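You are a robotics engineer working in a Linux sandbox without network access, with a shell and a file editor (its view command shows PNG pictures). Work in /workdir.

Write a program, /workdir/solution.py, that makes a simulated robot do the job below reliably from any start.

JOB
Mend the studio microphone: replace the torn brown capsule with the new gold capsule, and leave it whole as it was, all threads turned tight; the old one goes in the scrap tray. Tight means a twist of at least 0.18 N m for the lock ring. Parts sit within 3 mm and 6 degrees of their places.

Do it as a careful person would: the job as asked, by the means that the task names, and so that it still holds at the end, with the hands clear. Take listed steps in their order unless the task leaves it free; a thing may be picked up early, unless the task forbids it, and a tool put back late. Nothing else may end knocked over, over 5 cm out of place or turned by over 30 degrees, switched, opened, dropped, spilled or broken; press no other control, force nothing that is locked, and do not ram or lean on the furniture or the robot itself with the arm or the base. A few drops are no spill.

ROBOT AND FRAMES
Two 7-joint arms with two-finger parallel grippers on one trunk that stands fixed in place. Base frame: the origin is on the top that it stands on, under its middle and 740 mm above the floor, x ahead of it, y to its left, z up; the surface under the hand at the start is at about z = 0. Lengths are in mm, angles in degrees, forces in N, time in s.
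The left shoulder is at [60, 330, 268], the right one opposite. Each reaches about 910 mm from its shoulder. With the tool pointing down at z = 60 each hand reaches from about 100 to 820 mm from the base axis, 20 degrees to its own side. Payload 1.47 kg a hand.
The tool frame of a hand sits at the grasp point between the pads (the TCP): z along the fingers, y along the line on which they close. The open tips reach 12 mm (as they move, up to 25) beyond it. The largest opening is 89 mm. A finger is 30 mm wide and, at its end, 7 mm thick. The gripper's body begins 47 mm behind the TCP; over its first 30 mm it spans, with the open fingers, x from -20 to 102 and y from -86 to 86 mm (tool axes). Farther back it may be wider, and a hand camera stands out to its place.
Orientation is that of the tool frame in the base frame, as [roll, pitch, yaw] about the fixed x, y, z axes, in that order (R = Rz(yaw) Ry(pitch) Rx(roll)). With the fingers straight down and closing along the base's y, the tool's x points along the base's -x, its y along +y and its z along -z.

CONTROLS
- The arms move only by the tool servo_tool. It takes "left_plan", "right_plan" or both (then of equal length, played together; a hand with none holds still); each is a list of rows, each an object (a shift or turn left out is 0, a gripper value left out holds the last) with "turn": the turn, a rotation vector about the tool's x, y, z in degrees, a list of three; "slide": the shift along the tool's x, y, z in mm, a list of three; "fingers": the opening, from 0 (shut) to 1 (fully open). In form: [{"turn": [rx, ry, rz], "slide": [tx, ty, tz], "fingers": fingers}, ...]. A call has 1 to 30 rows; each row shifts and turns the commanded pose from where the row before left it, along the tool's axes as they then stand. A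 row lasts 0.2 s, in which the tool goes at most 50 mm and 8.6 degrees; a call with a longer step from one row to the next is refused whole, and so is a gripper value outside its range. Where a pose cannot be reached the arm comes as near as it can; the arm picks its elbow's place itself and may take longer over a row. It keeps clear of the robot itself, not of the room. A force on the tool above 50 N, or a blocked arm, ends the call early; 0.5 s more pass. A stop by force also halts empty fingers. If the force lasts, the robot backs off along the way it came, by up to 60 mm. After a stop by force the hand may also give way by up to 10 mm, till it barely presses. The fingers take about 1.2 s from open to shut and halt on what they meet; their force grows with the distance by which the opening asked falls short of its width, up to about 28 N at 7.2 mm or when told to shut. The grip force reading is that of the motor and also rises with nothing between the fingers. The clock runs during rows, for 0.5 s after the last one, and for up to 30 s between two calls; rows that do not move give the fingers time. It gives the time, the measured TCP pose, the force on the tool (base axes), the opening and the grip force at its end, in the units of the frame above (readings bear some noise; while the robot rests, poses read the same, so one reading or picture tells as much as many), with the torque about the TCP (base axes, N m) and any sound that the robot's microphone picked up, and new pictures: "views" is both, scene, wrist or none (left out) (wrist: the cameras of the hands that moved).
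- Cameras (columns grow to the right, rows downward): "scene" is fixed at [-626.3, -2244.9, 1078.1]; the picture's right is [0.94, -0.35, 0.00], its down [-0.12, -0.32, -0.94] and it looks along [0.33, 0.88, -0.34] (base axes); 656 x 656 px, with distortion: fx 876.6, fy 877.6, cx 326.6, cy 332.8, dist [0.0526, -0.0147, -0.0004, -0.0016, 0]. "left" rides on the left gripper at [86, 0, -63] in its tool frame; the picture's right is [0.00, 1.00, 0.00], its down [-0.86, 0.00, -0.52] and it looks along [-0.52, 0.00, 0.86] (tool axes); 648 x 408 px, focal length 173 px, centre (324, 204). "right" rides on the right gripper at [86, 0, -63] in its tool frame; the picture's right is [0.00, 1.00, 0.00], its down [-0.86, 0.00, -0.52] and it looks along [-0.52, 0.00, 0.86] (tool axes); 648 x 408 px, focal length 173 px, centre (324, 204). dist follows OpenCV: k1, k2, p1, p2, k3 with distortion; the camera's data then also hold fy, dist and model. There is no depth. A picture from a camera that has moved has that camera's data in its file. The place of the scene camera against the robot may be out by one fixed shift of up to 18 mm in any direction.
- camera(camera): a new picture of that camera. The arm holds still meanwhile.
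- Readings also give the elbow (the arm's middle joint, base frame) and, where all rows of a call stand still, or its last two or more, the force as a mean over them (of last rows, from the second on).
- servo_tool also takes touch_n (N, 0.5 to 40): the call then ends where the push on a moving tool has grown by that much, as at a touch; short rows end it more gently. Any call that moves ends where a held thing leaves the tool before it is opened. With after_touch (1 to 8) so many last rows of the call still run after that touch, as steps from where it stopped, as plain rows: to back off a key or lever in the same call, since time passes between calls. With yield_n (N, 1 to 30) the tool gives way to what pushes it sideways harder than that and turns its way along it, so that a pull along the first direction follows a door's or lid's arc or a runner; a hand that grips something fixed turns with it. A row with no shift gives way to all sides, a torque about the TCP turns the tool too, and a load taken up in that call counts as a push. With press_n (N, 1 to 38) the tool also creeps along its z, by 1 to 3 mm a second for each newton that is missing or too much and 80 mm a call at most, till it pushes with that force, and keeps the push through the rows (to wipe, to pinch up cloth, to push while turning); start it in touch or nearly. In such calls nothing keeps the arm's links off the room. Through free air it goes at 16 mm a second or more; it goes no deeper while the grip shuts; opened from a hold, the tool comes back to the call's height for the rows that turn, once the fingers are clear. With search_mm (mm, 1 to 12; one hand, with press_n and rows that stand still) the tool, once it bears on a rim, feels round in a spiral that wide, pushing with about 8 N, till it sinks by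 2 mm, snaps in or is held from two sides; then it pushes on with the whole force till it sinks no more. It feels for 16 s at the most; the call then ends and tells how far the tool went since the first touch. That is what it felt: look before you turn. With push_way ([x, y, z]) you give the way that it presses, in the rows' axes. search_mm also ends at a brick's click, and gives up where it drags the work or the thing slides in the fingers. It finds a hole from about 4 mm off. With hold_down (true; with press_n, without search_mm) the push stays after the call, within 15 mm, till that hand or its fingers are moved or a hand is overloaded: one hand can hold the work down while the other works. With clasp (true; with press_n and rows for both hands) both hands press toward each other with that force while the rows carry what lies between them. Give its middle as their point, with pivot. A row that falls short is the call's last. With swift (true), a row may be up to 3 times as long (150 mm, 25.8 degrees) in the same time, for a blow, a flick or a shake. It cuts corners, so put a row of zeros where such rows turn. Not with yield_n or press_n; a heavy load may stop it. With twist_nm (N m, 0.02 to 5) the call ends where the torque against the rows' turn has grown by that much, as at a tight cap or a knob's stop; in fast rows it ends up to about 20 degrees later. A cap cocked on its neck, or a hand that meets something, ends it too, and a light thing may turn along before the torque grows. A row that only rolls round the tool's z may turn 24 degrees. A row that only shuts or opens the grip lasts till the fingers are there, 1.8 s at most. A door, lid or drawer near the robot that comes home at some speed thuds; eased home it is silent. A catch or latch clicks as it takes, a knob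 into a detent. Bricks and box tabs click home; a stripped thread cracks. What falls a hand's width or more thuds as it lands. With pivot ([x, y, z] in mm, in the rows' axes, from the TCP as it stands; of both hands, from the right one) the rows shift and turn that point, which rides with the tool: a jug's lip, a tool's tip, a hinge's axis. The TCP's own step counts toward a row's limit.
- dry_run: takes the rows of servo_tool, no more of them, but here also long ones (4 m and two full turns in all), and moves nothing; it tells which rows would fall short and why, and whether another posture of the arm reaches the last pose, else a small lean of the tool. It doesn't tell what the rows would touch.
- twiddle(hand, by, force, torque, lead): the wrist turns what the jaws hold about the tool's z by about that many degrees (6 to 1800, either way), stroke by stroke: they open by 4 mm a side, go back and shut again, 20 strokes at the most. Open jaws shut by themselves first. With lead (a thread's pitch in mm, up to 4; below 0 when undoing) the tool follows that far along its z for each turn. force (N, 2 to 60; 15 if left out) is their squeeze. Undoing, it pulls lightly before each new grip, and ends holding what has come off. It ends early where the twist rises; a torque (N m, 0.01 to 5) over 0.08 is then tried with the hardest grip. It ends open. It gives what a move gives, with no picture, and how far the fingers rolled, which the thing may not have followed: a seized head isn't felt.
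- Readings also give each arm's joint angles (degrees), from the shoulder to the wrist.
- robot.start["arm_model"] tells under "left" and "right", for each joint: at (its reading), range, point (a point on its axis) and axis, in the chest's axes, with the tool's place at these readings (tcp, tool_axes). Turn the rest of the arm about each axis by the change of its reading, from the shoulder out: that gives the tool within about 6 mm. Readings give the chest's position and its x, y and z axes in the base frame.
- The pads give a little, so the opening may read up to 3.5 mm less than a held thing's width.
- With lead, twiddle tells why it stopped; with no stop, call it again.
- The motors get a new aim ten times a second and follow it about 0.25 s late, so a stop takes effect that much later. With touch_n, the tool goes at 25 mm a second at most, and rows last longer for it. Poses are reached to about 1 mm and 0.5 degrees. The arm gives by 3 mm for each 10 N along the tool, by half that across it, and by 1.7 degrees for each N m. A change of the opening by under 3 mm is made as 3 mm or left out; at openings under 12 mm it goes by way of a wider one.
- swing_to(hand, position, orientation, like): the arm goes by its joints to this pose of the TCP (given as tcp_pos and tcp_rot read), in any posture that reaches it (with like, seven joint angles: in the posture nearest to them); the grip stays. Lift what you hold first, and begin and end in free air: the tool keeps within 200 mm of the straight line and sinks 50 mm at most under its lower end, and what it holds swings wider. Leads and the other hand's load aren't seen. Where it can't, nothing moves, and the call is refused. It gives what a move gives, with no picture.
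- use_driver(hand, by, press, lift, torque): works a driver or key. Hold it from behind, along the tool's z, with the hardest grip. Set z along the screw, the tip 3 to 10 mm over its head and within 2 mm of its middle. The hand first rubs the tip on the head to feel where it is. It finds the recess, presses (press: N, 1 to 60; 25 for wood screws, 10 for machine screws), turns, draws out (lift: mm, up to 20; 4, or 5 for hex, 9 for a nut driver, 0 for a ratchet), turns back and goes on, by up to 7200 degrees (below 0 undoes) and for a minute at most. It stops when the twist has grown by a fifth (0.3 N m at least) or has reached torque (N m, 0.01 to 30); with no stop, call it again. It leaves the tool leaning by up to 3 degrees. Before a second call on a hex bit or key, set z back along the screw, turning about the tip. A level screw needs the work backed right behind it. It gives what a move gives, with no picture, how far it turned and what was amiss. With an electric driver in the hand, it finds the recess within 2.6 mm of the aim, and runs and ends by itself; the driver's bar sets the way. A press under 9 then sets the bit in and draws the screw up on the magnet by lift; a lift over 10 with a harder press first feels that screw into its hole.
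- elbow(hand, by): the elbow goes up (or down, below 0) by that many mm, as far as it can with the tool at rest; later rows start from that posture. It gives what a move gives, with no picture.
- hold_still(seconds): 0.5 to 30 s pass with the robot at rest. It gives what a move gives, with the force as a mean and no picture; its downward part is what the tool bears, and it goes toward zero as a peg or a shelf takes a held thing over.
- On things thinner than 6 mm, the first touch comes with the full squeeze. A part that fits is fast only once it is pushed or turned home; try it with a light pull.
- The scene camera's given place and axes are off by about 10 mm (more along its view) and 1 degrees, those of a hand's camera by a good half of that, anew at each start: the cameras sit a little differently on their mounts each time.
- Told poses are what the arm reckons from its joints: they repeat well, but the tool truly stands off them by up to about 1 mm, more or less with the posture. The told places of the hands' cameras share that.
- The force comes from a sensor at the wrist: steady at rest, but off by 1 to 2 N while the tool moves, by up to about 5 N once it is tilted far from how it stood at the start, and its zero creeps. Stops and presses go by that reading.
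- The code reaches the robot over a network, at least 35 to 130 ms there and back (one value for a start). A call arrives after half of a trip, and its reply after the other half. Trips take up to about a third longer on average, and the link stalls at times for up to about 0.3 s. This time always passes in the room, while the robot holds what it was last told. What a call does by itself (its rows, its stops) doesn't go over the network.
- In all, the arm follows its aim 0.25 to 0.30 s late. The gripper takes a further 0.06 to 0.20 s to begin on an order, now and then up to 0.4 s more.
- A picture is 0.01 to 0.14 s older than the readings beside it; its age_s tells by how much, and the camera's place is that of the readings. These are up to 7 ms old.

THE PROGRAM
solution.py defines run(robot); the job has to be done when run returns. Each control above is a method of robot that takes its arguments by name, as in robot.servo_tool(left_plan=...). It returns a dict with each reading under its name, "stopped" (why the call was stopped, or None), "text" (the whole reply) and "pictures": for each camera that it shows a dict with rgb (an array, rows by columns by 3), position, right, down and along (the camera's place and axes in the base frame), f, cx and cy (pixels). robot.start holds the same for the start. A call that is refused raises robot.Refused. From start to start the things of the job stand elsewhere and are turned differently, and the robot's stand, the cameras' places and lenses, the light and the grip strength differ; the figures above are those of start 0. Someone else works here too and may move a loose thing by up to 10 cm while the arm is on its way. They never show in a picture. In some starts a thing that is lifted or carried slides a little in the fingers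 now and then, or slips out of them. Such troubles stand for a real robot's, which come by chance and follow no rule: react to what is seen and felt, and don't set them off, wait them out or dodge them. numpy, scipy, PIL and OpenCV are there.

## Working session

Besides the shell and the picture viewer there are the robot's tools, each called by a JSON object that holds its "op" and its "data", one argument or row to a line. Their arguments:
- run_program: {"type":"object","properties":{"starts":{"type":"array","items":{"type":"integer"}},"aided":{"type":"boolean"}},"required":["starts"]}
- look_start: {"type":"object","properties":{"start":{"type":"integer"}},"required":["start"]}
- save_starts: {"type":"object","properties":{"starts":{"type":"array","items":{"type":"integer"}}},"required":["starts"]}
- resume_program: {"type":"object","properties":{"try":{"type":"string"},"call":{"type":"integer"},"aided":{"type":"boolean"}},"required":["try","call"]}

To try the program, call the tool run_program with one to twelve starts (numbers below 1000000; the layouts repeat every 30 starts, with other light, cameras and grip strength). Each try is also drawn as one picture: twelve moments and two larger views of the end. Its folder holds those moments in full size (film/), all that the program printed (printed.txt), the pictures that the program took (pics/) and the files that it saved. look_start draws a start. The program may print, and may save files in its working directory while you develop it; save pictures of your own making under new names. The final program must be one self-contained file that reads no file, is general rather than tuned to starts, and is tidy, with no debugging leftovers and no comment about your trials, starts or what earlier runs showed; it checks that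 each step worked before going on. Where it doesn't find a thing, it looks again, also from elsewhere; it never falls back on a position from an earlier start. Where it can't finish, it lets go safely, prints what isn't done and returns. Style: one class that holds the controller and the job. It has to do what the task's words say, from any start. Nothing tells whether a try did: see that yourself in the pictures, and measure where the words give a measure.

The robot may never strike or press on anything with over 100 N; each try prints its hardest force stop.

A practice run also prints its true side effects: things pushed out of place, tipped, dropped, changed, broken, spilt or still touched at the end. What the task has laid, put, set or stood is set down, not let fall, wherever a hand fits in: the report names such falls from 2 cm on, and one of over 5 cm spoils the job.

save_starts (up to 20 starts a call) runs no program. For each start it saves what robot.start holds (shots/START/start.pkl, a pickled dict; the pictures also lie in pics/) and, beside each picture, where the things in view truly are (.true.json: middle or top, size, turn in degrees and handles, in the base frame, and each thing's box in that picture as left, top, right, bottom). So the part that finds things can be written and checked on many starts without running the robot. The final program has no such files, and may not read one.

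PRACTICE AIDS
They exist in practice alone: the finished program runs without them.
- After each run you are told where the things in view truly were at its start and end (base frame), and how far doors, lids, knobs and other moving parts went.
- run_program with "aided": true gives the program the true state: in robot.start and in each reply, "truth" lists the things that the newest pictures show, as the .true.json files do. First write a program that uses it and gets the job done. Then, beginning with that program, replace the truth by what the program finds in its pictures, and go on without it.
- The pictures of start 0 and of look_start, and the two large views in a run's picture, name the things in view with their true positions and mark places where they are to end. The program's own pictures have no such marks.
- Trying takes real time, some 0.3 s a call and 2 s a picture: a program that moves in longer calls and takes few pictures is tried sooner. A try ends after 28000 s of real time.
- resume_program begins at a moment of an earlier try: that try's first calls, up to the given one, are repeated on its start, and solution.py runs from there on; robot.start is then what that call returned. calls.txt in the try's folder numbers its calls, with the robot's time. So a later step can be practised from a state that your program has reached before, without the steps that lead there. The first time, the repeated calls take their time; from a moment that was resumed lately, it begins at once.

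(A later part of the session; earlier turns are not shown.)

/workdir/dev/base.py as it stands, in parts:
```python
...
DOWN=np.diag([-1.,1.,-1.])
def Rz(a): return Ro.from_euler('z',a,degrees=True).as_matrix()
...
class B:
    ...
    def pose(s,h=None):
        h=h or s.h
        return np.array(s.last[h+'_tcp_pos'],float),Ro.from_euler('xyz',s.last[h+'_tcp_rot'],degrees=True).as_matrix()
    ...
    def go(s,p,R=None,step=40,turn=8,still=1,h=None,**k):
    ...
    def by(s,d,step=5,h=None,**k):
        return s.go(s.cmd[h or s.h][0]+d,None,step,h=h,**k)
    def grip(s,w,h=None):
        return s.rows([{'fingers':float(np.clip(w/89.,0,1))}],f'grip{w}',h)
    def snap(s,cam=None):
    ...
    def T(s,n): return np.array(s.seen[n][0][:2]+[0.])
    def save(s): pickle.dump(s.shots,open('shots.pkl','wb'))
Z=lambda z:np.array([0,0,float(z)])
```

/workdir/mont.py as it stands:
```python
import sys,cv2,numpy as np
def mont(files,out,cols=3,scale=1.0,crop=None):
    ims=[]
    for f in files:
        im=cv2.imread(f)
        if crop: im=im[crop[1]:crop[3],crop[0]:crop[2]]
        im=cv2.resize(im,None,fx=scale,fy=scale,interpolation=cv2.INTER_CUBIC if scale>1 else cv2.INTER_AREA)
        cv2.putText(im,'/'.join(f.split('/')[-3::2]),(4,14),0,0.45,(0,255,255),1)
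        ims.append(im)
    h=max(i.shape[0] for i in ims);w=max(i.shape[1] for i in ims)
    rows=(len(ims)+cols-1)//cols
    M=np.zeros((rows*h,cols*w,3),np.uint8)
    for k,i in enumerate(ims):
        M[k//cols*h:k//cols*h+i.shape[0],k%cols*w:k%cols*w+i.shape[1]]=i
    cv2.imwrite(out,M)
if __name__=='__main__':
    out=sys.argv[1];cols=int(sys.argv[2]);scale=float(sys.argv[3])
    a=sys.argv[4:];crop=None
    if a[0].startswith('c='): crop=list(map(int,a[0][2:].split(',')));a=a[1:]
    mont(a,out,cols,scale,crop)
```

View /workdir/v/a.png

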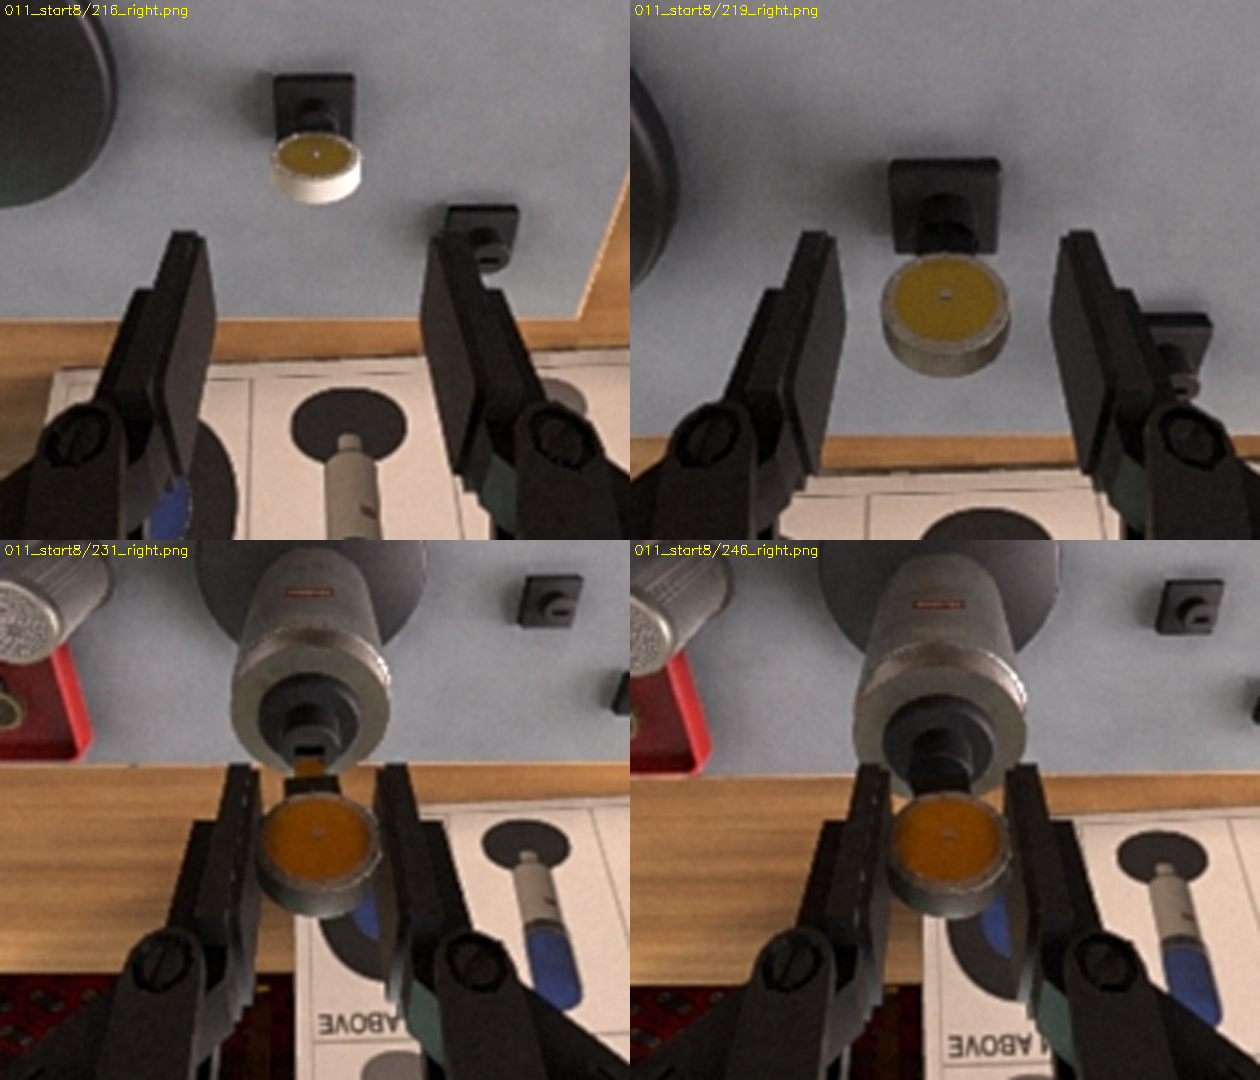

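```bash
cd /workdir && python mont.py v/a.png 3 6 c=285,215,365,305 runs/011_start8/pics/226_right.png runs/011_start8/pics/231_right.png runs/011_start8/pics/246_right.png; ls runs/010_start8/pics | grep right; python - <<'E'
import pickle
S=pickle.load(open('runs/011_start8/shots.pkl','rb'))
for s in S:
    for x in s['truth'] or []:
        if 'new gold' in x['name']: print(s['cam'],s['last']['right_tcp_pos'],x)
E
```

```text
164_right.json
164_right.png
169_right.json
169_right.png
174_right.json
174_right.png
177_right.json
177_right.png
179_right.json
179_right.png
197_right.json
197_right.png
right [395.5, -110.4, 45.0] {'name': 'new gold capsule', 'centre': [325.0, 210.0, 44.0], 'size': [28.0, 8.0, 43.0], 'yaw': -90.0, 'tilt': 0, 'foot_top_z': [22.0, 65.0]}
scene [395.5, -110.4, 45.0] {'name': 'new gold capsule', 'centre': [325.0, 210.0, 44.0], 'size': [28.0, 8.0, 43.0], 'yaw': -90.0, 'tilt': 0, 'foot_top_z': [22.0, 65.0]}
right [395.5, -110.4, 45.1] {'name': 'new gold capsule', 'centre': [325.0, 210.0, 44.0], 'size': [28.0, 8.0, 43.0], 'yaw': -90.0, 'tilt': 0, 'foot_top_z': [22.0, 65.0]}
right [326.0, 210.1, 118.9] {'name': 'new gold capsule', 'centre': [325.0, 210.0, 44.0], 'size': [28.0, 8.0, 43.0], 'yaw': -90.0, 'tilt': 0, 'foot_top_z': [22.0, 65.0]}
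right [326.7, 210.2, 61.9] {'name': 'new gold capsule', 'centre': [325.0, 210.0, 44.0], 'size': [28.0, 8.0, 43.0], 'yaw': -90.0, 'tilt': 0, 'foot_top_z': [22.0, 65.0]}
right [326.3, 210.2, 77.8] {'name': 'new gold capsule', 'centre': [325.0, 210.0, 58.0], 'size': [28.0, 8.0, 43.0], 'yaw': -90.0, 'tilt': 0, 'foot_top_z': [37.0, 80.0]}
right [305.4, 81.8, 214.3] {'name': 'new gold capsule', 'centre': [304.0, 81.0, 196.0], 'size': [28.0, 8.0, 43.0], 'yaw': -90.0, 'tilt': 5, 'foot_top_z': [173.0, 218.0]}
scene [305.4, 81.8, 214.3] {'name': 'new gold capsule', 'centre': [304.0, 81.0, 196.0], 'size': [28.0, 8.0, 43.0], 'yaw': -90.0, 'tilt': 5, 'foot_top_z': [173.0, 218.0]}
right [307.0, 81.5, 200.0] {'name': 'new gold capsule', 'centre': [305.0, 81.0, 182.0], 'size': [28.0, 8.0, 43.0], 'yaw': -90.0, 'tilt': 4, 'foot_top_z': [159.0, 204.0]}
scene [307.0, 81.5, 200.0] {'name': 'new gold capsule', 'centre': [305.0, 81.0, 182.0], 'size': [28.0, 8.0, 43.0], 'yaw': -90.0, 'tilt': 4, 'foot_top_z': [159.0, 204.0]}
```

View /workdir/v/a.png

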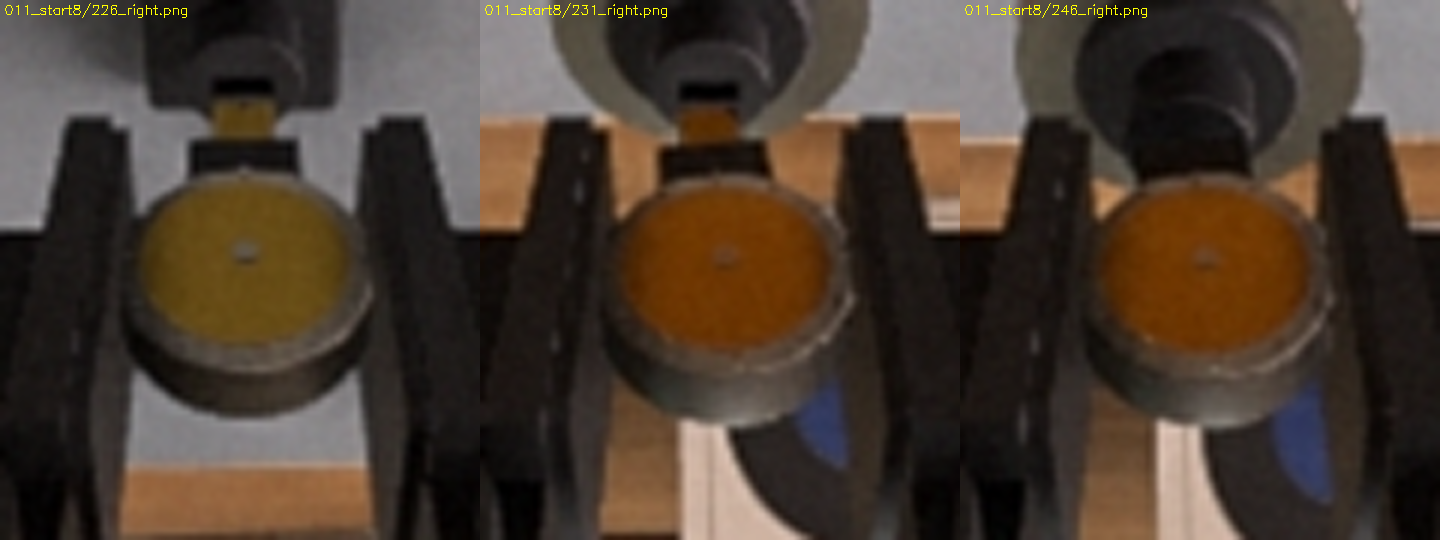

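```bash
cd /workdir && ls v pics; ls runs/003_start8/pics runs/004_start8/pics
```

```text
pics:

v:
a.png
b.png
c.png
runs/003_start8/pics:
000_left.json
000_left.png
000_right.json
000_right.png
000_scene.json
000_scene.png
003_right.json
003_right.png
006_right.json
006_right.png
008_right.json
008_right.png
010_right.json
010_right.png
012_right.json
012_right.png
015_right.json
015_right.png
017_right.json
017_right.png
019_right.json
019_right.png
021_right.json
021_right.png
024_right.json
024_right.png
025_scene.json
025_scene.png
027_right.json
027_right.png
033_scene.json
033_scene.png
035_right.json
035_right.png
036_scene.json
036_scene.png
041_right.json
041_right.png
046_right.json
046_right.png
047_scene.json
047_scene.png

runs/004_start8/pics:
000_left.json
000_left.png
000_right.json
000_right.png
000_scene.json
000_scene.png
002_scene.json
002_scene.png
012_scene.json
012_scene.png
013_right.json
013_right.png
016_scene.json
016_scene.png
021_left.json
021_left.png
039_scene.json
039_scene.png
041_scene.json
041_scene.png
050_left.json
050_left.png
058_left.json
058_left.png
059_scene.json
059_scene.png
064_left.json
064_left.png
065_scene.json
065_scene.png
```

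```bash
cd /workdir && python mont.py v/a.png 3 0.8 runs/003_start8/pics/0{03,06,08,10,12,15,17,19,21}_right.png
```

```text
(no output)
```

View /workdir/v/a.png

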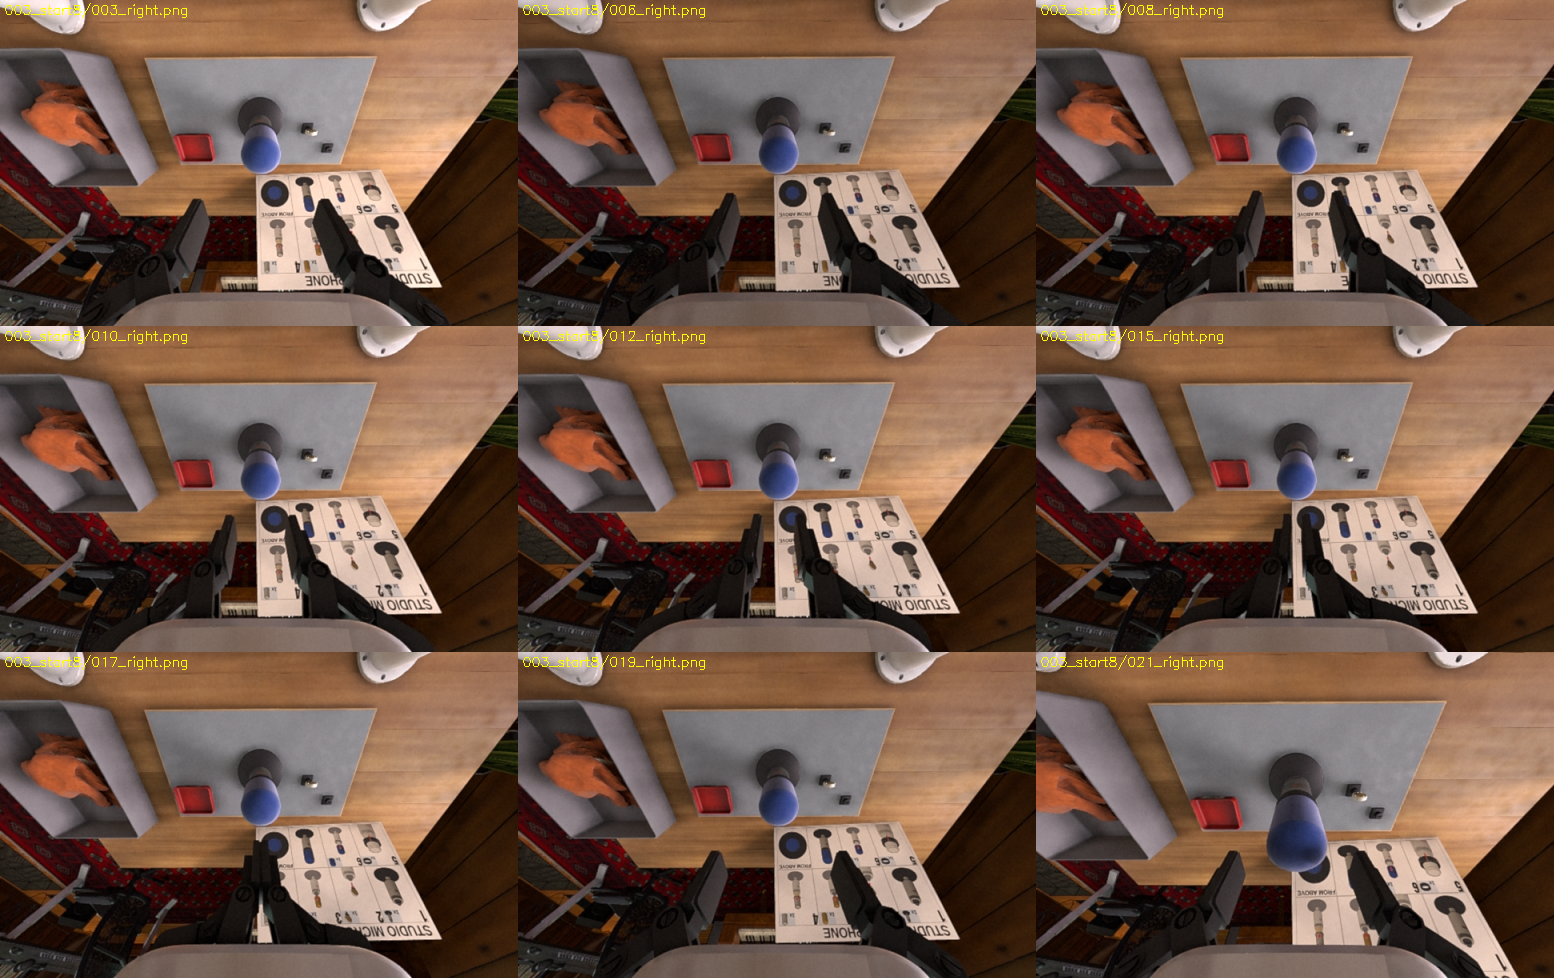

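```bash
cd /workdir && cat > dev/e10.py <<'E'
def push(b,dz,lim,n,k=0.22):
    for i in range(n):
        F=np.array(b.last['right_ft_force'])
        d=np.array([k*F[0],k*F[1],dz])
        r=b.by(d,step=2,still=2)
        if 'heard' in r['text'] or abs(r['right_ft_force'][2])>lim: break
    return r
def relax(b):
    for i in range(3):
        F=np.array(b.last['right_ft_force'])
        if np.linalg.norm(F)<1: break
        b.go(b.pose()[0],step=5,still=2)
def run(robot):
    b=B(robot); M=np.array([305,80,0.])
    try:
        C=M+[20,130,0]
        b.grip(0); b.by(Z(15),step=3); b.snap()
        b.by(Z(80),step=30); b.snap(); b.by(Z(90),step=30); b.snap()
        o=b.cmd['right'][0]-C; o[2]=0
        b.go(M+o+Z(250)); b.snap(); b.go(M+o+Z(214),step=10); b.snap()
        b.by(Z(-16),step=1,touch_n=2,still=0); b.snap()
        b.grip(36); b.snap(); b.grip(0); b.snap()
        for i in range(4):
            r=push(b,-2,34,4); b.snap()
            if 'heard' in r['text'] or abs(r['right_ft_force'][2])>34: break
        relax(b); b.snap()
        push(b,1,5,5); b.snap(); relax(b)
        b.grip(40); b.snap()
    finally: b.save()
E
cat dev/base.py dev/e10.py > solution.py
```

```text
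(no output)
```

{"op": "resume_program", "data": {
  "try": "011_start8",
  "call": 178,
  "aided": true
}}

```text
start 8: the program ran to its end; ended at 268 s after 43 calls; force stops 0; side effects: none; picture: runs/013_start8/film.png
truly, at the start (base frame, mm): head basket middle [305.0, 80.0, 185.0], turned -90.0 degrees; windscreen middle [305.0, 80.0, 199.0], turned -90.0 degrees; new gold capsule middle [325.0, 210.0, 44.0], turned -90.0 degrees; lock ring middle [305.0, 80.0, 151.0], turned -90.0 degrees; mic scrap top [380.0, -110.0, 16.0], turned -90.0 degrees; microphone leaflet middle [577.0, 280.0, 133.0], turned -87.0 degrees; studio microphone middle [305.0, 80.0, 90.0], turned -90.0 degrees; scrap tray middle [380.0, -110.0, 23.0], turned -90.0 degrees; microphone board middle [305.0, 80.0, 16.0], turned -90.0 degrees
truly, at the end (base frame, mm): inner screen middle [210.0, 60.0, 40.0], turned -110.0 degrees; head basket middle [307.0, -50.0, 45.0], turned -90.0 degrees; windscreen middle [215.0, -130.0, 49.0], turned -89.0 degrees; new gold capsule middle [305.0, 80.0, 181.0], turned -88.0 degrees; lock ring middle [216.0, -29.0, 20.0], turned 57.0 degrees; torn brown capsule middle [380.0, -113.0, 20.0], turned -101.0 degrees; mic scrap top [380.0, -110.0, 16.0], turned -90.0 degrees; studio microphone middle [305.0, 80.0, 90.0], turned -90.0 degrees; microphone board middle [305.0, 80.0, 16.0], turned -90.0 degrees; scrap tray middle [380.0, -110.0, 23.0], turned -90.0 degrees; microphone leaflet middle [577.0, 280.0, 133.0], turned -87.0 degrees
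3.0] -88.0 1 [160.0, 204.0]
go t=245.6 r p=[306.9  80.4 206.5] e=[1.2 2.  9.6] r=[ 0.5 -0.2 -0.3] F=[-1.5, -2.9, 14.2] M=[-0.09, 0.09, 0.01] w=27.7 g=27.5 q7=-119.9
go t=247.0 r p=[306.8  80.4 206.5] e=[ 1.4  2.6 11.6] r=[ 0.6 -0.4 -0.4] F=[-0.8, -2.6, 16.9] M=[-0.12, 0.08, 0.0] w=27.7 g=27.6 q7=-119.9
go t=248.4 r p=[307.   80.3 206.4] e=[ 1.8  3.1 13.5] r=[ 0.7 -0.4 -0.3] F=[-1.9, -2.9, 20.4] M=[-0.12, 0.1, 0.0] w=27.7 g=27.7 q7=-120.0
go t=249.8 r p=[307.   80.4 206. ] e=[ 2.2  3.8 15.1] r=[ 0.9 -0.6 -0.3] F=[-1.0, -2.3, 22.5] M=[-0.09, 0.09, 0.0] w=27.7 g=27.6 q7=-119.9
     T new gold capsule [305.0, 80.0, 182.0] [28.0, 8.0, 43.0] -88.0 1 [160.0, 203.0]
go t=251.3 r p=[307.5  80.8 204.7] e=[ 2.9  4.7 15.8] r=[ 1.2 -0.7 -0.4] F=[0.6, 0.1, 22.4] M=[0.0, 0.02, -0.01] w=27.7 g=27.5 q7=-119.9
go t=252.7 r p=[306.9  80.4 202.8] e=[ 2.2  4.3 15.9] r=[ 1.  -0.7 -0.4] F=[-0.6, -2.3, 23.7] M=[-0.06, 0.05, -0.02] w=27.7 g=27.7 q7=-119.8
    | heard: snap
     T new gold capsule [305.0, 80.0, 181.0] [28.0, 8.0, 43.0] -88.0 2 [159.0, 203.0]
go t=254.6 r p=[307.   80.5 202.7] e=[ 0.1  0.1 -0.1] r=[ 0.7 -0.1 -0.4] F=[2.5, 1.3, 0.2] M=[0.34, -0.06, 0.01] w=27.7 g=28.7 q7=-120.1
go t=255.8 r p=[307.1  80.6 202.7] e=[0.1 0.1 0. ] r=[ 0.6  0.  -0.3] F=[0.1, -1.0, 0.4] M=[0.3, -0.02, 0.02] w=27.7 g=28.4 q7=-120.1
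go t=257.0 r p=[307.1  80.6 202.7] e=[0. 0. 0.] r=[ 0.6  0.  -0.3] F=[-0.1, -1.0, 0.2] M=[0.28, -0.01, 0.03] w=27.7 g=27.4 q7=-120.1
go t=259.1 r p=[307.1  80.6 202.7] e=[ 0.   0.2 -1. ] r=[ 0.5  0.  -0.3] F=[1.0, -2.1, 0.3] M=[0.29, -0.03, 0.06] w=27.7 g=28.1 q7=-120.1
go t=260.3 r p=[307.1  80.6 202.7] e=[-0.2  0.7 -2. ] r=[ 0.5  0.1 -0.3] F=[1.0, 0.1, -2.3] M=[0.25, 0.01, 0.05] w=27.7 g=28.3 q7=-120.1
go t=261.5 r p=[307.1  80.6 202.7] e=[-0.4  0.7 -3. ] r=[ 0.4  0.1 -0.2] F=[0.9, 0.7, -5.5] M=[0.19, 0.0, 0.1] w=27.7 g=28.1 q7=-120.2
go t=262.8 r p=[307.   80.8 202.8] e=[-0.1  0.2  0.1] r=[ 0.3  0.1 -0.1] F=[-0.6, -3.8, 0.4] M=[0.1, 0.04, 0.16] w=27.7 g=28.3 q7=-120.1
go t=264.0 r p=[307.   80.8 202.7] e=[ 0.   0.  -0.1] r=[ 0.3  0.  -0.1] F=[-0.5, -3.8, 0.3] M=[0.09, 0.05, 0.18] w=27.7 g=27.5 q7=-120.1
go t=265.2 r p=[306.9  80.8 202.7] e=[-0.1  0.   0. ] r=[ 0.2  0.  -0.1] F=[-0.7, -3.8, 0.2] M=[0.07, 0.01, 0.16] w=27.7 g=28.3 q7=-120.1
grip40 t=267.6 r p=[306.9  80.7 201.8] e=[-0.1 -0.1 -0.9] r=[-0.3  0.   0. ] F=[0.0, 0.3, 0.3] M=[-0.04, 0.0, 0.0] w=40.0 g=0.1 q7=-119.8
     T new gold capsule [305.0, 80.0, 181.0] [28.0, 8.0, 43.0] -88.0 0 [159.0, 202.0]
```

```bash
cd /workdir && head -48 runs/013_start8/printed.txt | grep -v -e 'T inner' -e 'T head' -e 'T wind' -e 'T lock' -e 'T scrap' -e 'T torn' | cut -c1-170; tail -3 runs/013_start8/calls.txt
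```

```text
grip0 t=224.7 r p=[326.2 210.8  62.3] e=[ 0.  -0.1 -0.1] r=[ 0.1  0.1 -0.3] F=[0.1, 0.1, 0.6] M=[0.0, 0.01, 0.0] w=27.7 g=27.6 q7=-107.1
go t=226.7 r p=[326.3 210.3  77.4] e=[ 0.1 -0.6  0. ] r=[ 0.1  0.1 -0.3] F=[-0.1, 0.1, -0.2] M=[-0.01, -0.01, 0.0] w=27.7 g=27.5 q7=-107.3
     T new gold capsule [325.0, 210.0, 59.0] [28.0, 8.0, 43.0] -90.0 1 [37.0, 81.0]
     T studio microphone [305.0, 80.0, 90.0] [120.0, 120.0, 156.0] -90.0 0 [12.0, 168.0]
go t=228.2 r p=[325.7 210.6 157.7] e=[-0.5 -0.3  0.3] r=[ 0.1  0.1 -0.3] F=[0.1, 0.2, -0.1] M=[-0.03, 0.0, 0.0] w=27.7 g=27.9 q7=-108.7
     T new gold capsule [325.0, 210.0, 139.0] [28.0, 8.0, 43.0] -90.0 1 [117.0, 161.0]
go t=229.7 r p=[326.4 210.8 248.1] e=[ 0.2 -0.1  0.7] r=[ 0.   0.  -0.3] F=[0.1, 0.2, 0.0] M=[-0.03, 0.01, 0.0] w=27.7 g=28.0 q7=-109.8
     T new gold capsule [325.0, 211.0, 229.0] [28.0, 8.0, 43.0] -90.0 1 [208.0, 251.0]
go t=231.3 r p=[306.4  81.1 250.5] e=[0.2 0.2 0.5] r=[ 0.   0.1 -0.4] F=[0.2, 0.1, -0.2] M=[-0.01, 0.03, 0.0] w=27.7 g=28.1 q7=-120.3
     T new gold capsule [305.0, 81.0, 232.0] [28.0, 8.0, 43.0] -90.0 1 [210.0, 254.0]
go t=233.0 r p=[306.3  81.1 214.6] e=[0.1 0.2 0.6] r=[ 0.   0.  -0.3] F=[0.0, 0.1, 0.2] M=[-0.02, 0.0, 0.0] w=27.7 g=28.2 q7=-119.9
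     T new gold capsule [305.0, 81.0, 196.0] [28.0, 8.0, 43.0] -90.0 1 [174.0, 218.0]
go t=235.7 r p=[306.6  80.8 206.9] e=[0. 0. 0.] r=[ 0.   0.1 -0.3] F=[0.0, -0.1, -0.1] M=[-0.06, 0.01, 0.01] w=27.7 g=27.7 q7=-119.7 STOP stopped in row 11 (right hand): 
     T new gold capsule [305.0, 81.0, 188.0] [28.0, 8.0, 43.0] -90.0 1 [166.0, 210.0]
grip36 t=237.0 r p=[306.6  80.8 206.9] e=[0. 0. 0.] r=[ 0.   0.1 -0.3] F=[0.1, 0.3, 0.4] M=[-0.04, 0.01, 0.0] w=36.1 g=0.0 q7=-119.7
     T new gold capsule [305.0, 80.0, 182.0] [28.0, 8.0, 43.0] -88.0 0 [161.0, 204.0]
grip0 t=238.5 r p=[306.6  80.5 207. ] e=[ 0.  -0.3  0.1] r=[ 0.   0.1 -0.3] F=[0.1, -0.8, 0.8] M=[-0.06, 0.01, 0.01] w=27.7 g=27.8 q7=-119.7
     T new gold capsule [305.0, 80.0, 182.0] [28.0, 8.0, 43.0] -88.0 2 [160.0, 204.0]
go t=239.9 r p=[306.8  80.6 206.8] e=[ 0.2 -0.   1.9] r=[ 0.1  0.  -0.3] F=[-0.5, -1.8, 3.8] M=[-0.05, 0.03, 0.01] w=27.7 g=27.7 q7=-119.8
go t=241.3 r p=[306.9  80.6 206.7] e=[0.4 0.4 3.8] r=[ 0.1  0.  -0.3] F=[-1.0, -2.5, 5.7] M=[-0.09, 0.07, 0.01] w=27.7 g=27.9 q7=-119.8
go t=242.8 r p=[306.8  80.6 206.6] e=[0.5 0.9 5.7] r=[ 0.2 -0.1 -0.4] F=[-0.6, -2.7, 8.5] M=[-0.1, 0.07, 0.01] w=27.7 g=27.7 q7=-119.8
go t=244.2 r p=[306.9  80.5 206.6] e=[0.7 1.4 7.7] r=[ 0.3 -0.1 -0.3] F=[-2.0, -2.9, 11.5] M=[-0.1, 0.12, 0.01] w=27.7 g=27.8 q7=-119.9
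     T new gold capsule [305.0, 80.0, 182.0] [28.0, 8.0, 43.0] -88.0 1 [160.0, 204.0]
go t=245.6 r p=[306.9  80.4 206.5] e=[1.2 2.  9.6] r=[ 0.5 -0.2 -0.3] F=[-1.5, -2.9, 14.2] M=[-0.09, 0.09, 0.01] w=27.7 g=27.5 q7=-119.9
go t=247.0 r p=[306.8  80.4 206.5] e=[ 1.4  2.6 11.6] r=[ 0.6 -0.4 -0.4] F=[-0.8, -2.6, 16.9] M=[-0.12, 0.08, 0.0] w=27.7 g=27.6 q7=-119.9
go t=248.4 r p=[307.   80.3 206.4] e=[ 1.8  3.1 13.5] r=[ 0.7 -0.4 -0.3] F=[-1.9, -2.9, 20.4] M=[-0.12, 0.1, 0.0] w=27.7 g=27.7 q7=-120.0
go t=249.8 r p=[307.   80.4 206. ] e=[ 2.2  3.8 15.1] r=[ 0.9 -0.6 -0.3] F=[-1.0, -2.3, 22.5] M=[-0.09, 0.09, 0.0] w=27.7 g=27.6 q7=-119.9
     T new gold capsule [305.0, 80.0, 182.0] [28.0, 8.0, 43.0] -88.0 1 [160.0, 203.0]
go t=251.3 r p=[307.5  80.8 204.7] e=[ 2.9  4.7 15.8] r=[ 1.2 -0.7 -0.4] F=[0.6, 0.1, 22.4] M=[0.0, 0.02, -0.01] w=27.7 g=27.5 q7=-119.9
go t=252.7 r p=[306.9  80.4 202.8] e=[ 2.2  4.3 15.9] r=[ 1.  -0.7 -0.4] F=[-0.6, -2.3, 23.7] M=[-0.06, 0.05, -0.02] w=27.7 g=27.7 q7=-119.8
    | heard: snap
     T new gold capsule [305.0, 80.0, 181.0] [28.0, 8.0, 43.0] -88.0 2 [159.0, 203.0]
go t=254.6 r p=[307.   80.5 202.7] e=[ 0.1  0.1 -0.1] r=[ 0.7 -0.1 -0.4] F=[2.5, 1.3, 0.2] M=[0.34, -0.06, 0.01] w=27.7 g=28.7 q7=-120.1
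go t=255.8 r p=[307.1  80.6 202.7] e=[0.1 0.1 0. ] r=[ 0.6  0.  -0.3] F=[0.1, -1.0, 0.4] M=[0.3, -0.02, 0.02] w=27.7 g=28.4 q7=-120.1
go t=257.0 r p=[307.1  80.6 202.7] e=[0. 0. 0.] r=[ 0.6  0.  -0.3] F=[-0.1, -1.0, 0.2] M=[0.28, -0.01, 0.03] w=27.7 g=27.4 q7=-120.1
go t=259.1 r p=[307.1  80.6 202.7] e=[ 0.   0.2 -1. ] r=[ 0.5  0.  -0.3] F=[1.0, -2.1, 0.3] M=[0.29, -0.03, 0.06] w=27.7 g=28.1 q7=-120.1
go t=260.3 r p=[307.1  80.6 202.7] e=[-0.2  0.7 -2. ] r=[ 0.5  0.1 -0.3] F=[1.0, 0.1, -2.3] M=[0.25, 0.01, 0.05] w=27.7 g=28.3 q7=-120.1
go t=261.5 r p=[307.1  80.6 202.7] e=[-0.4  0.7 -3. ] r=[ 0.4  0.1 -0.2] F=[0.9, 0.7, -5.5] M=[0.19, 0.0, 0.1] w=27.7 g=28.1 q7=-120.2
go t=262.8 r p=[307.   80.8 202.8] e=[-0.1  0.2  0.1] r=[ 0.3  0.1 -0.1] F=[-0.6, -3.8, 0.4] M=[0.1, 0.04, 0.16] w=27.7 g=28.3 q7=-120.1
go t=264.0 r p=[307.   80.8 202.7] e=[ 0.   0.  -0.1] r=[ 0.3  0.  -0.1] F=[-0.5, -3.8, 0.3] M=[0.09, 0.05, 0.18] w=27.7 g=27.5 q7=-120.1
go t=265.2 r p=[306.9  80.8 202.7] e=[-0.1  0.   0. ] r=[ 0.2  0.  -0.1] F=[-0.7, -3.8, 0.2] M=[0.07, 0.01, 0.16] w=27.7 g=28.3 q7=-120.1
grip40 t=267.6 r p=[306.9  80.7 201.8] e=[-0.1 -0.1 -0.9] r=[-0.3  0.   0. ] F=[0.0, 0.3, 0.3] M=[-0.04, 0.0, 0.0] w=40.0 g=0.1 q7=-119.8
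219 265.2 s servo_tool
220 267.6 s servo_tool
221 267.7 s camera
```

```bash
cd /workdir && cat dev/e4.py dev/e5.py dev/e6.py; grep -v '  T ' runs/008_start8/printed.txt | cut -c1-175 | sed -n '1,14p;40,70p'
```

```text
def run(robot):
    b=B(robot); M=np.array([305,80,0.])
    try:
        b.go(M+Z(173.5),Rz(0)@DOWN,step=5)
        b.grip(0); b.snap(); b.snap('scene')
        for i in range(4):
            b.rows([{'turn':[0,0,-1.5]}]*2+[{}]*2,'t')
        b.snap()
        b.grip(66)
        b.go(M+Z(173.5),Rz(-130)@DOWN,step=5)
        b.grip(0); b.snap()
        for i in range(3):
            b.rows([{'turn':[0,0,-15]}]*3+[{}]*2,'t'); b.snap('scene')
    finally: b.save()
def run(robot):
    b=B(robot); M=np.array([305,80,0.])
    try:
        for k in range(5):
            b.grip(66)
            b.rows([{'turn':[0,0,20]}]*9+[{}],'back')
            b.grip(0)
            for i in range(2):
                b.rows([{'turn':[0,0,-15],'slide':[0,0,-2/24]}]*6+[{}]*2,'t')
                r=b.by(Z(3),step=1,still=2); b.snap('scene')
                if r['right_ft_force'][2]>-2.5:
                    b.by(Z(10),step=2,still=2); b.snap('scene'); b.snap()
                    return
                b.by(Z(-3),step=1,still=2)
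    finally: b.save()
def run(robot):
    b=B(robot); M=np.array([305,80,0.])
    try:
        b.go(M+Z(270),step=10); b.snap('scene')
        S=M+[-90,-110,0]
        b.go(S+Z(270),DOWN)
        b.go(S+Z(50)); b.by(Z(-20),step=2,touch_n=3,still=0); b.snap()
        b.grip(70); b.go(S+Z(270))
        b.go(M+Z(250)); b.snap(); b.snap('scene')
        b.go(M+Z(203),step=20); b.grip(0)
        for i in range(3): b.by(Z(3),step=1.5,still=2)
        b.go(M+Z(290),step=15); b.snap(); b.snap('scene')
        S=M+[0,-130,0]
        b.go(S+Z(290)); b.go(S+Z(75)); b.by(Z(-20),step=2,touch_n=3,still=0); b.snap()
        b.grip(60); b.go(S+Z(270))
        b.go(M+Z(250)); b.snap(); b.snap('scene')
    finally: b.save()
grip66 t=100.4 r p=[304.9  79.9 178.6] e=[-0.1  0.   0. ] r=[-0.2  0.2 -0.2] F=[-0.1, -0.1, 0.2] M=[0.02, -0.01, 0.0] w=66.9 g=0.1 q7=-118.6
back t=103.0 r p=[305.3  79.4 178.4] e=[ 0.3 -0.5 -0.2] r=[ -0.1  -0.2 179.7] F=[0.0, 0.2, 0.2] M=[-0.03, -0.01, 0.0] w=66.9 g=0.1 q7=60.6
grip0 t=104.8 r p=[305.3  79.9 178.5] e=[ 0.3  0.  -0.1] r=[ -0.2  -0.2 179.7] F=[-0.1, 0.1, 0.3] M=[-0.01, 0.0, 0.0] w=57.7 g=27.2 q7=60.6
t t=107.0 r p=[305.1  80.1 179. ] e=[ 0.1  0.2 -0.1] r=[ -0.1  -0.2 -90.4] F=[0.0, -0.2, 0.4] M=[0.01, 0.0, 0.03] w=57.7 g=27.3 q7=-28.6
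go t=108.6 r p=[305.1  80.1 179.1] e=[ 0.1  0.2 -3. ] r=[ -0.1  -0.2 -90.5] F=[1.6, 2.6, -6.0] M=[0.05, -0.07, 0.03] w=57.7 g=27.4 q7=-28.5
go t=110.2 r p=[305.1  80.1 179. ] e=[ 0.1  0.2 -0.1] r=[ -0.2  -0.2 -90.5] F=[-0.2, -0.2, 0.1] M=[-0.02, -0.01, 0.03] w=57.7 g=27.5 q7=-28.5
t t=112.5 r p=[305.2  80.  179.5] e=[ 0.2  0.1 -0.1] r=[-0.2  0.1 -0.5] F=[-0.1, -0.1, 0.5] M=[-0.01, -0.01, 0.03] w=57.7 g=26.8 q7=-118.1
go t=114.1 r p=[305.2  80.  179.5] e=[ 0.2  0.1 -3.1] r=[-0.1  0.2 -0.6] F=[1.6, 2.8, -6.1] M=[0.03, -0.05, 0.02] w=57.7 g=27.2 q7=-118.1
go t=115.7 r p=[305.2  80.  179.5] e=[ 0.2  0.1 -0.1] r=[-0.1  0.2 -0.5] F=[0.0, -0.1, 0.0] M=[-0.02, 0.03, 0.02] w=57.7 g=27.6 q7=-118.1
grip66 t=116.7 r p=[305.2  80.1 179.6] e=[0.2 0.2 0. ] r=[-0.1  0.2 -0.1] F=[0.1, 0.0, 0.1] M=[0.0, 0.01, 0.0] w=66.9 g=0.1 q7=-118.6
back t=119.3 r p=[305.5  79.4 179.7] e=[ 0.5 -0.5  0.1] r=[ -0.1  -0.3 179.5] F=[0.3, 0.2, 0.2] M=[-0.02, 0.02, -0.01] w=66.9 g=0.1 q7=60.9
grip0 t=121.3 r p=[305.4  79.9 179.8] e=[ 0.4 -0.   0.2] r=[ -0.1  -0.3 179.6] F=[-0.2, 0.0, 0.4] M=[0.01, -0.03, -0.01] w=57.7 g=26.9 q7=60.9
t t=123.5 r p=[305.5  80.  180.3] e=[0.5 0.1 0.2] r=[ -0.2  -0.2 -90.6] F=[-0.2, -0.1, 0.5] M=[-0.02, -0.03, 0.0] w=57.7 g=27.5 q7=-28.3
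go t=125.1 r p=[305.2  79.7 183.5] e=[ 0.2 -0.2  0.4] r=[ -0.2  -0.1 -90.1] F=[0.0, 0.2, -0.3] M=[-0.03, 0.0, 0.0] w=57.7 g=27.2 q7=-28.9
```

```bash
cd /workdir && cat > dev/e11.py <<'E'
def push(b,dz,lim,n,k=0.3):
    lat=np.zeros(2)
    for i in range(n):
        F=np.array(b.last['right_ft_force'])
        lat=0.7*lat+k*F[:2] if abs(F[2])>1.5 else lat*0
        r=b.by(np.r_[lat,dz],step=3,still=2)
        if 'heard' in r['text'] or abs(r['right_ft_force'][2])>lim: break
    return r
def relax(b):
    b.go(b.pose()[0],step=5,still=2)
def run(robot):
    b=B(robot); M=np.array([305,80,0.])
    try:
        C=M+[20,130,0]
        b.grip(0); b.by(Z(15),step=3); b.by(Z(170),step=30)
        o=b.cmd['right'][0]-C; o[2]=0
        b.go(M+o+Z(250)); b.go(M+o+Z(211),step=10); b.snap()
        b.by(Z(-9),step=1.5,still=2); b.snap()
        b.grip(36); b.go(M+Z(232),step=10); b.grip(0); b.snap()
        push(b,-2.5,45,16); b.snap()
        b.go(M+Z(235),step=4); b.grip(40); b.snap()
        b.go(M+Z(200),step=10); b.grip(0); push(b,1.5,4,4); b.snap(); relax(b); b.grip(55)
        b.go(M+Z(270)); S=b.T('inner screen'); R=Rz(-20)@DOWN
        b.go(S+Z(270),R); b.go(S+Z(120)); b.snap(); b.go(S+Z(60),step=20); b.grip(0); b.go(S+Z(280),step=30); b.go(M+Z(280),DOWN); b.go(M+Z(255),step=10); b.snap()
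        b.go(M+Z(215),step=5,still=2); b.snap()
        push(b,-3,3,7); b.snap(); b.grip(60); b.snap()
        b.go(M+Z(280)); S=b.T('head basket')
        b.go(S+Z(280)); b.go(S+Z(130)); b.snap(); b.go(S+Z(63),step=20); b.grip(0); b.go(S+Z(290),step=30); b.go(M+Z(290)); b.go(M+Z(266),step=10); b.snap()
        push(b,-5,3,14); b.snap(); b.grip(70); b.snap()
        b.go(M+Z(280)); S=b.T('lock ring')
        b.go(S+Z(280)); b.go(S+Z(130)); b.snap(); b.go(S+Z(40),step=20); b.grip(0); b.go(S+Z(280),step=30); b.go(M+Z(280)); b.go(M+Z(252),step=10); b.snap()
        push(b,-6,3,11); push(b,-2,3,8); b.snap()
    finally: b.save()
E
cat dev/base.py dev/e11.py > solution.py
```

```text
(no output)
```

{"op": "resume_program", "data": {
  "try": "011_start8",
  "call": 178,
  "aided": true
}}

```text
start 8: the program ran to its end; ended at 356 s after 106 calls; force stops 0; side effects: mic ring is still touched; mic ring does not stay where it was left; picture: runs/014_start8/film.png
truly, at the start (base frame, mm): head basket middle [305.0, 80.0, 185.0], turned -90.0 degrees; windscreen middle [305.0, 80.0, 199.0], turned -90.0 degrees; new gold capsule middle [325.0, 210.0, 44.0], turned -90.0 degrees; lock ring middle [305.0, 80.0, 151.0], turned -90.0 degrees; mic scrap top [380.0, -110.0, 16.0], turned -90.0 degrees; microphone leaflet middle [577.0, 280.0, 133.0], turned -87.0 degrees; studio microphone middle [305.0, 80.0, 90.0], turned -90.0 degrees; scrap tray middle [380.0, -110.0, 23.0], turned -90.0 degrees; microphone board middle [305.0, 80.0, 16.0], turned -90.0 degrees
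truly, at the end (base frame, mm): inner screen middle [305.0, 80.0, 180.0], turned -90.0 degrees; head basket middle [305.0, 81.0, 185.0], turned -90.0 degrees; windscreen middle [215.0, -130.0, 49.0], turned -89.0 degrees; new gold capsule middle [305.0, 80.0, 181.0], turned -90.0 degrees; lock ring middle [305.0, 81.0, 159.0], turned 57.0 degrees; torn brown capsule middle [380.0, -113.0, 20.0], turned -101.0 degrees; mic scrap top [380.0, -110.0, 16.0], turned -90.0 degrees; studio microphone middle [305.0, 80.0, 90.0], turned -90.0 degrees; microphone board middle [305.0, 80.0, 16.0], turned -90.0 degrees; scrap tray middle [380.0, -110.0, 23.0], turned -90.0 degrees; microphone leaflet middle [577.0, 280.0, 133.0], turned -87.0 degrees
 0.4, -0.1] M=[-0.06, 0.0, -0.01] w=57.7 g=26.5 q7=-126.4
go t=334.5 r p=[306.   80.9 280.1] e=[1.  0.9 0.1] r=[-0.2 -0.1  0.1] F=[-0.1, 0.0, -0.1] M=[-0.01, -0.02, 0.0] w=57.7 g=27.0 q7=-120.8
go t=335.9 r p=[305.6  81.1 252.5] e=[0.6 1.1 0.5] r=[-0.2 -0.1  0.1] F=[-0.1, 0.1, 0.1] M=[-0.02, -0.02, 0.0] w=57.7 g=27.1 q7=-120.4
     T lock ring [305.0, 81.0, 232.0] [58.0, 58.0, 16.0] 57.0 0 [224.0, 240.0]
go t=337.4 r p=[305.7  81.2 246.7] e=[0.7 1.2 0.7] r=[-0.2 -0.1  0.1] F=[-0.1, 0.4, 0.0] M=[-0.06, -0.02, 0.0] w=57.7 g=26.6 q7=-120.4
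go t=338.8 r p=[305.7  81.2 240.6] e=[0.7 1.2 0.6] r=[-0.3  0.   0.1] F=[0.1, 0.1, 0.0] M=[-0.02, 0.01, 0.0] w=57.7 g=27.0 q7=-120.3
go t=340.2 r p=[305.8  81.3 235. ] e=[0.8 1.3 1. ] r=[-0.2 -0.1  0.1] F=[-0.1, 0.0, 0.0] M=[-0.01, -0.02, 0.0] w=57.7 g=26.5 q7=-120.2
go t=341.6 r p=[305.6  81.2 228.4] e=[0.6 1.2 0.4] r=[-0.3  0.   0.1] F=[-0.3, 0.0, 0.1] M=[0.0, -0.04, 0.0] w=57.7 g=26.8 q7=-120.1
go t=343.0 r p=[305.5  81.  223. ] e=[0.5 1.  1. ] r=[-0.2 -0.1  0.1] F=[-0.1, 0.1, 0.1] M=[-0.02, -0.02, -0.01] w=57.7 g=27.2 q7=-120.0
go t=344.4 r p=[305.8  81.1 216.2] e=[0.8 1.1 0.2] r=[-0.3  0.   0.1] F=[-0.1, 0.0, 0.2] M=[0.0, -0.03, 0.0] w=57.7 g=27.0 q7=-119.9
go t=345.8 r p=[305.8  81.2 210.5] e=[0.8 1.2 0.5] r=[-0.3 -0.1  0.1] F=[-0.1, 0.2, 0.1] M=[-0.03, -0.02, 0.0] w=57.7 g=27.1 q7=-119.7
go t=347.2 r p=[305.7  81.  204.5] e=[0.7 1.  0.5] r=[-0.3 -0.1  0.1] F=[0.0, -0.1, 0.1] M=[0.01, -0.01, 0.0] w=57.7 g=26.8 q7=-119.6
go t=348.6 r p=[305.9  81.  198.6] e=[0.9 1.  0.6] r=[-0.2 -0.1  0.1] F=[0.0, 0.0, 0.0] M=[0.0, -0.01, 0.0] w=57.7 g=27.3 q7=-119.5
go t=350.0 r p=[305.8  81.  192.6] e=[0.8 1.  0.6] r=[-0.3 -0.1  0.1] F=[0.1, -0.1, 0.0] M=[0.02, 0.01, 0.0] w=57.7 g=27.3 q7=-119.3
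go t=351.4 r p=[305.7  81.  186.6] e=[0.7 1.  0.6] r=[-0.2 -0.1  0.1] F=[0.0, 0.4, 0.2] M=[-0.06, -0.01, 0.0] w=57.7 g=27.0 q7=-119.1
go t=352.6 r p=[305.8  81.  184.7] e=[0.8 1.  0.7] r=[-0.2 -0.1  0.1] F=[-0.2, 0.2, 0.1] M=[-0.03, -0.03, 0.0] w=57.7 g=27.1 q7=-119.1
go t=353.8 r p=[305.8  81.1 182.6] e=[0.8 1.1 0.6] r=[-0.2 -0.1  0.1] F=[-0.2, 0.1, 0.1] M=[-0.02, -0.03, 0.0] w=57.7 g=27.2 q7=-119.0
go t=355.1 r p=[306.   81.1 180.5] e=[1.  1.1 0.5] r=[-0.2 -0.1  0.1] F=[0.0, 0.1, 0.2] M=[-0.02, 0.0, 0.0] w=57.7 g=27.1 q7=-119.0
go t=356.3 r p=[306.1  81.  180. ] e=[1.1 1.  2. ] r=[-0.4  0.   0.1] F=[-0.7, -1.3, 3.3] M=[-0.12, 0.04, -0.01] w=57.7 g=27.0 q7=-118.8
     T lock ring [305.0, 81.0, 159.0] [58.0, 58.0, 16.0] 57.0 0 [151.0, 168.0]
```

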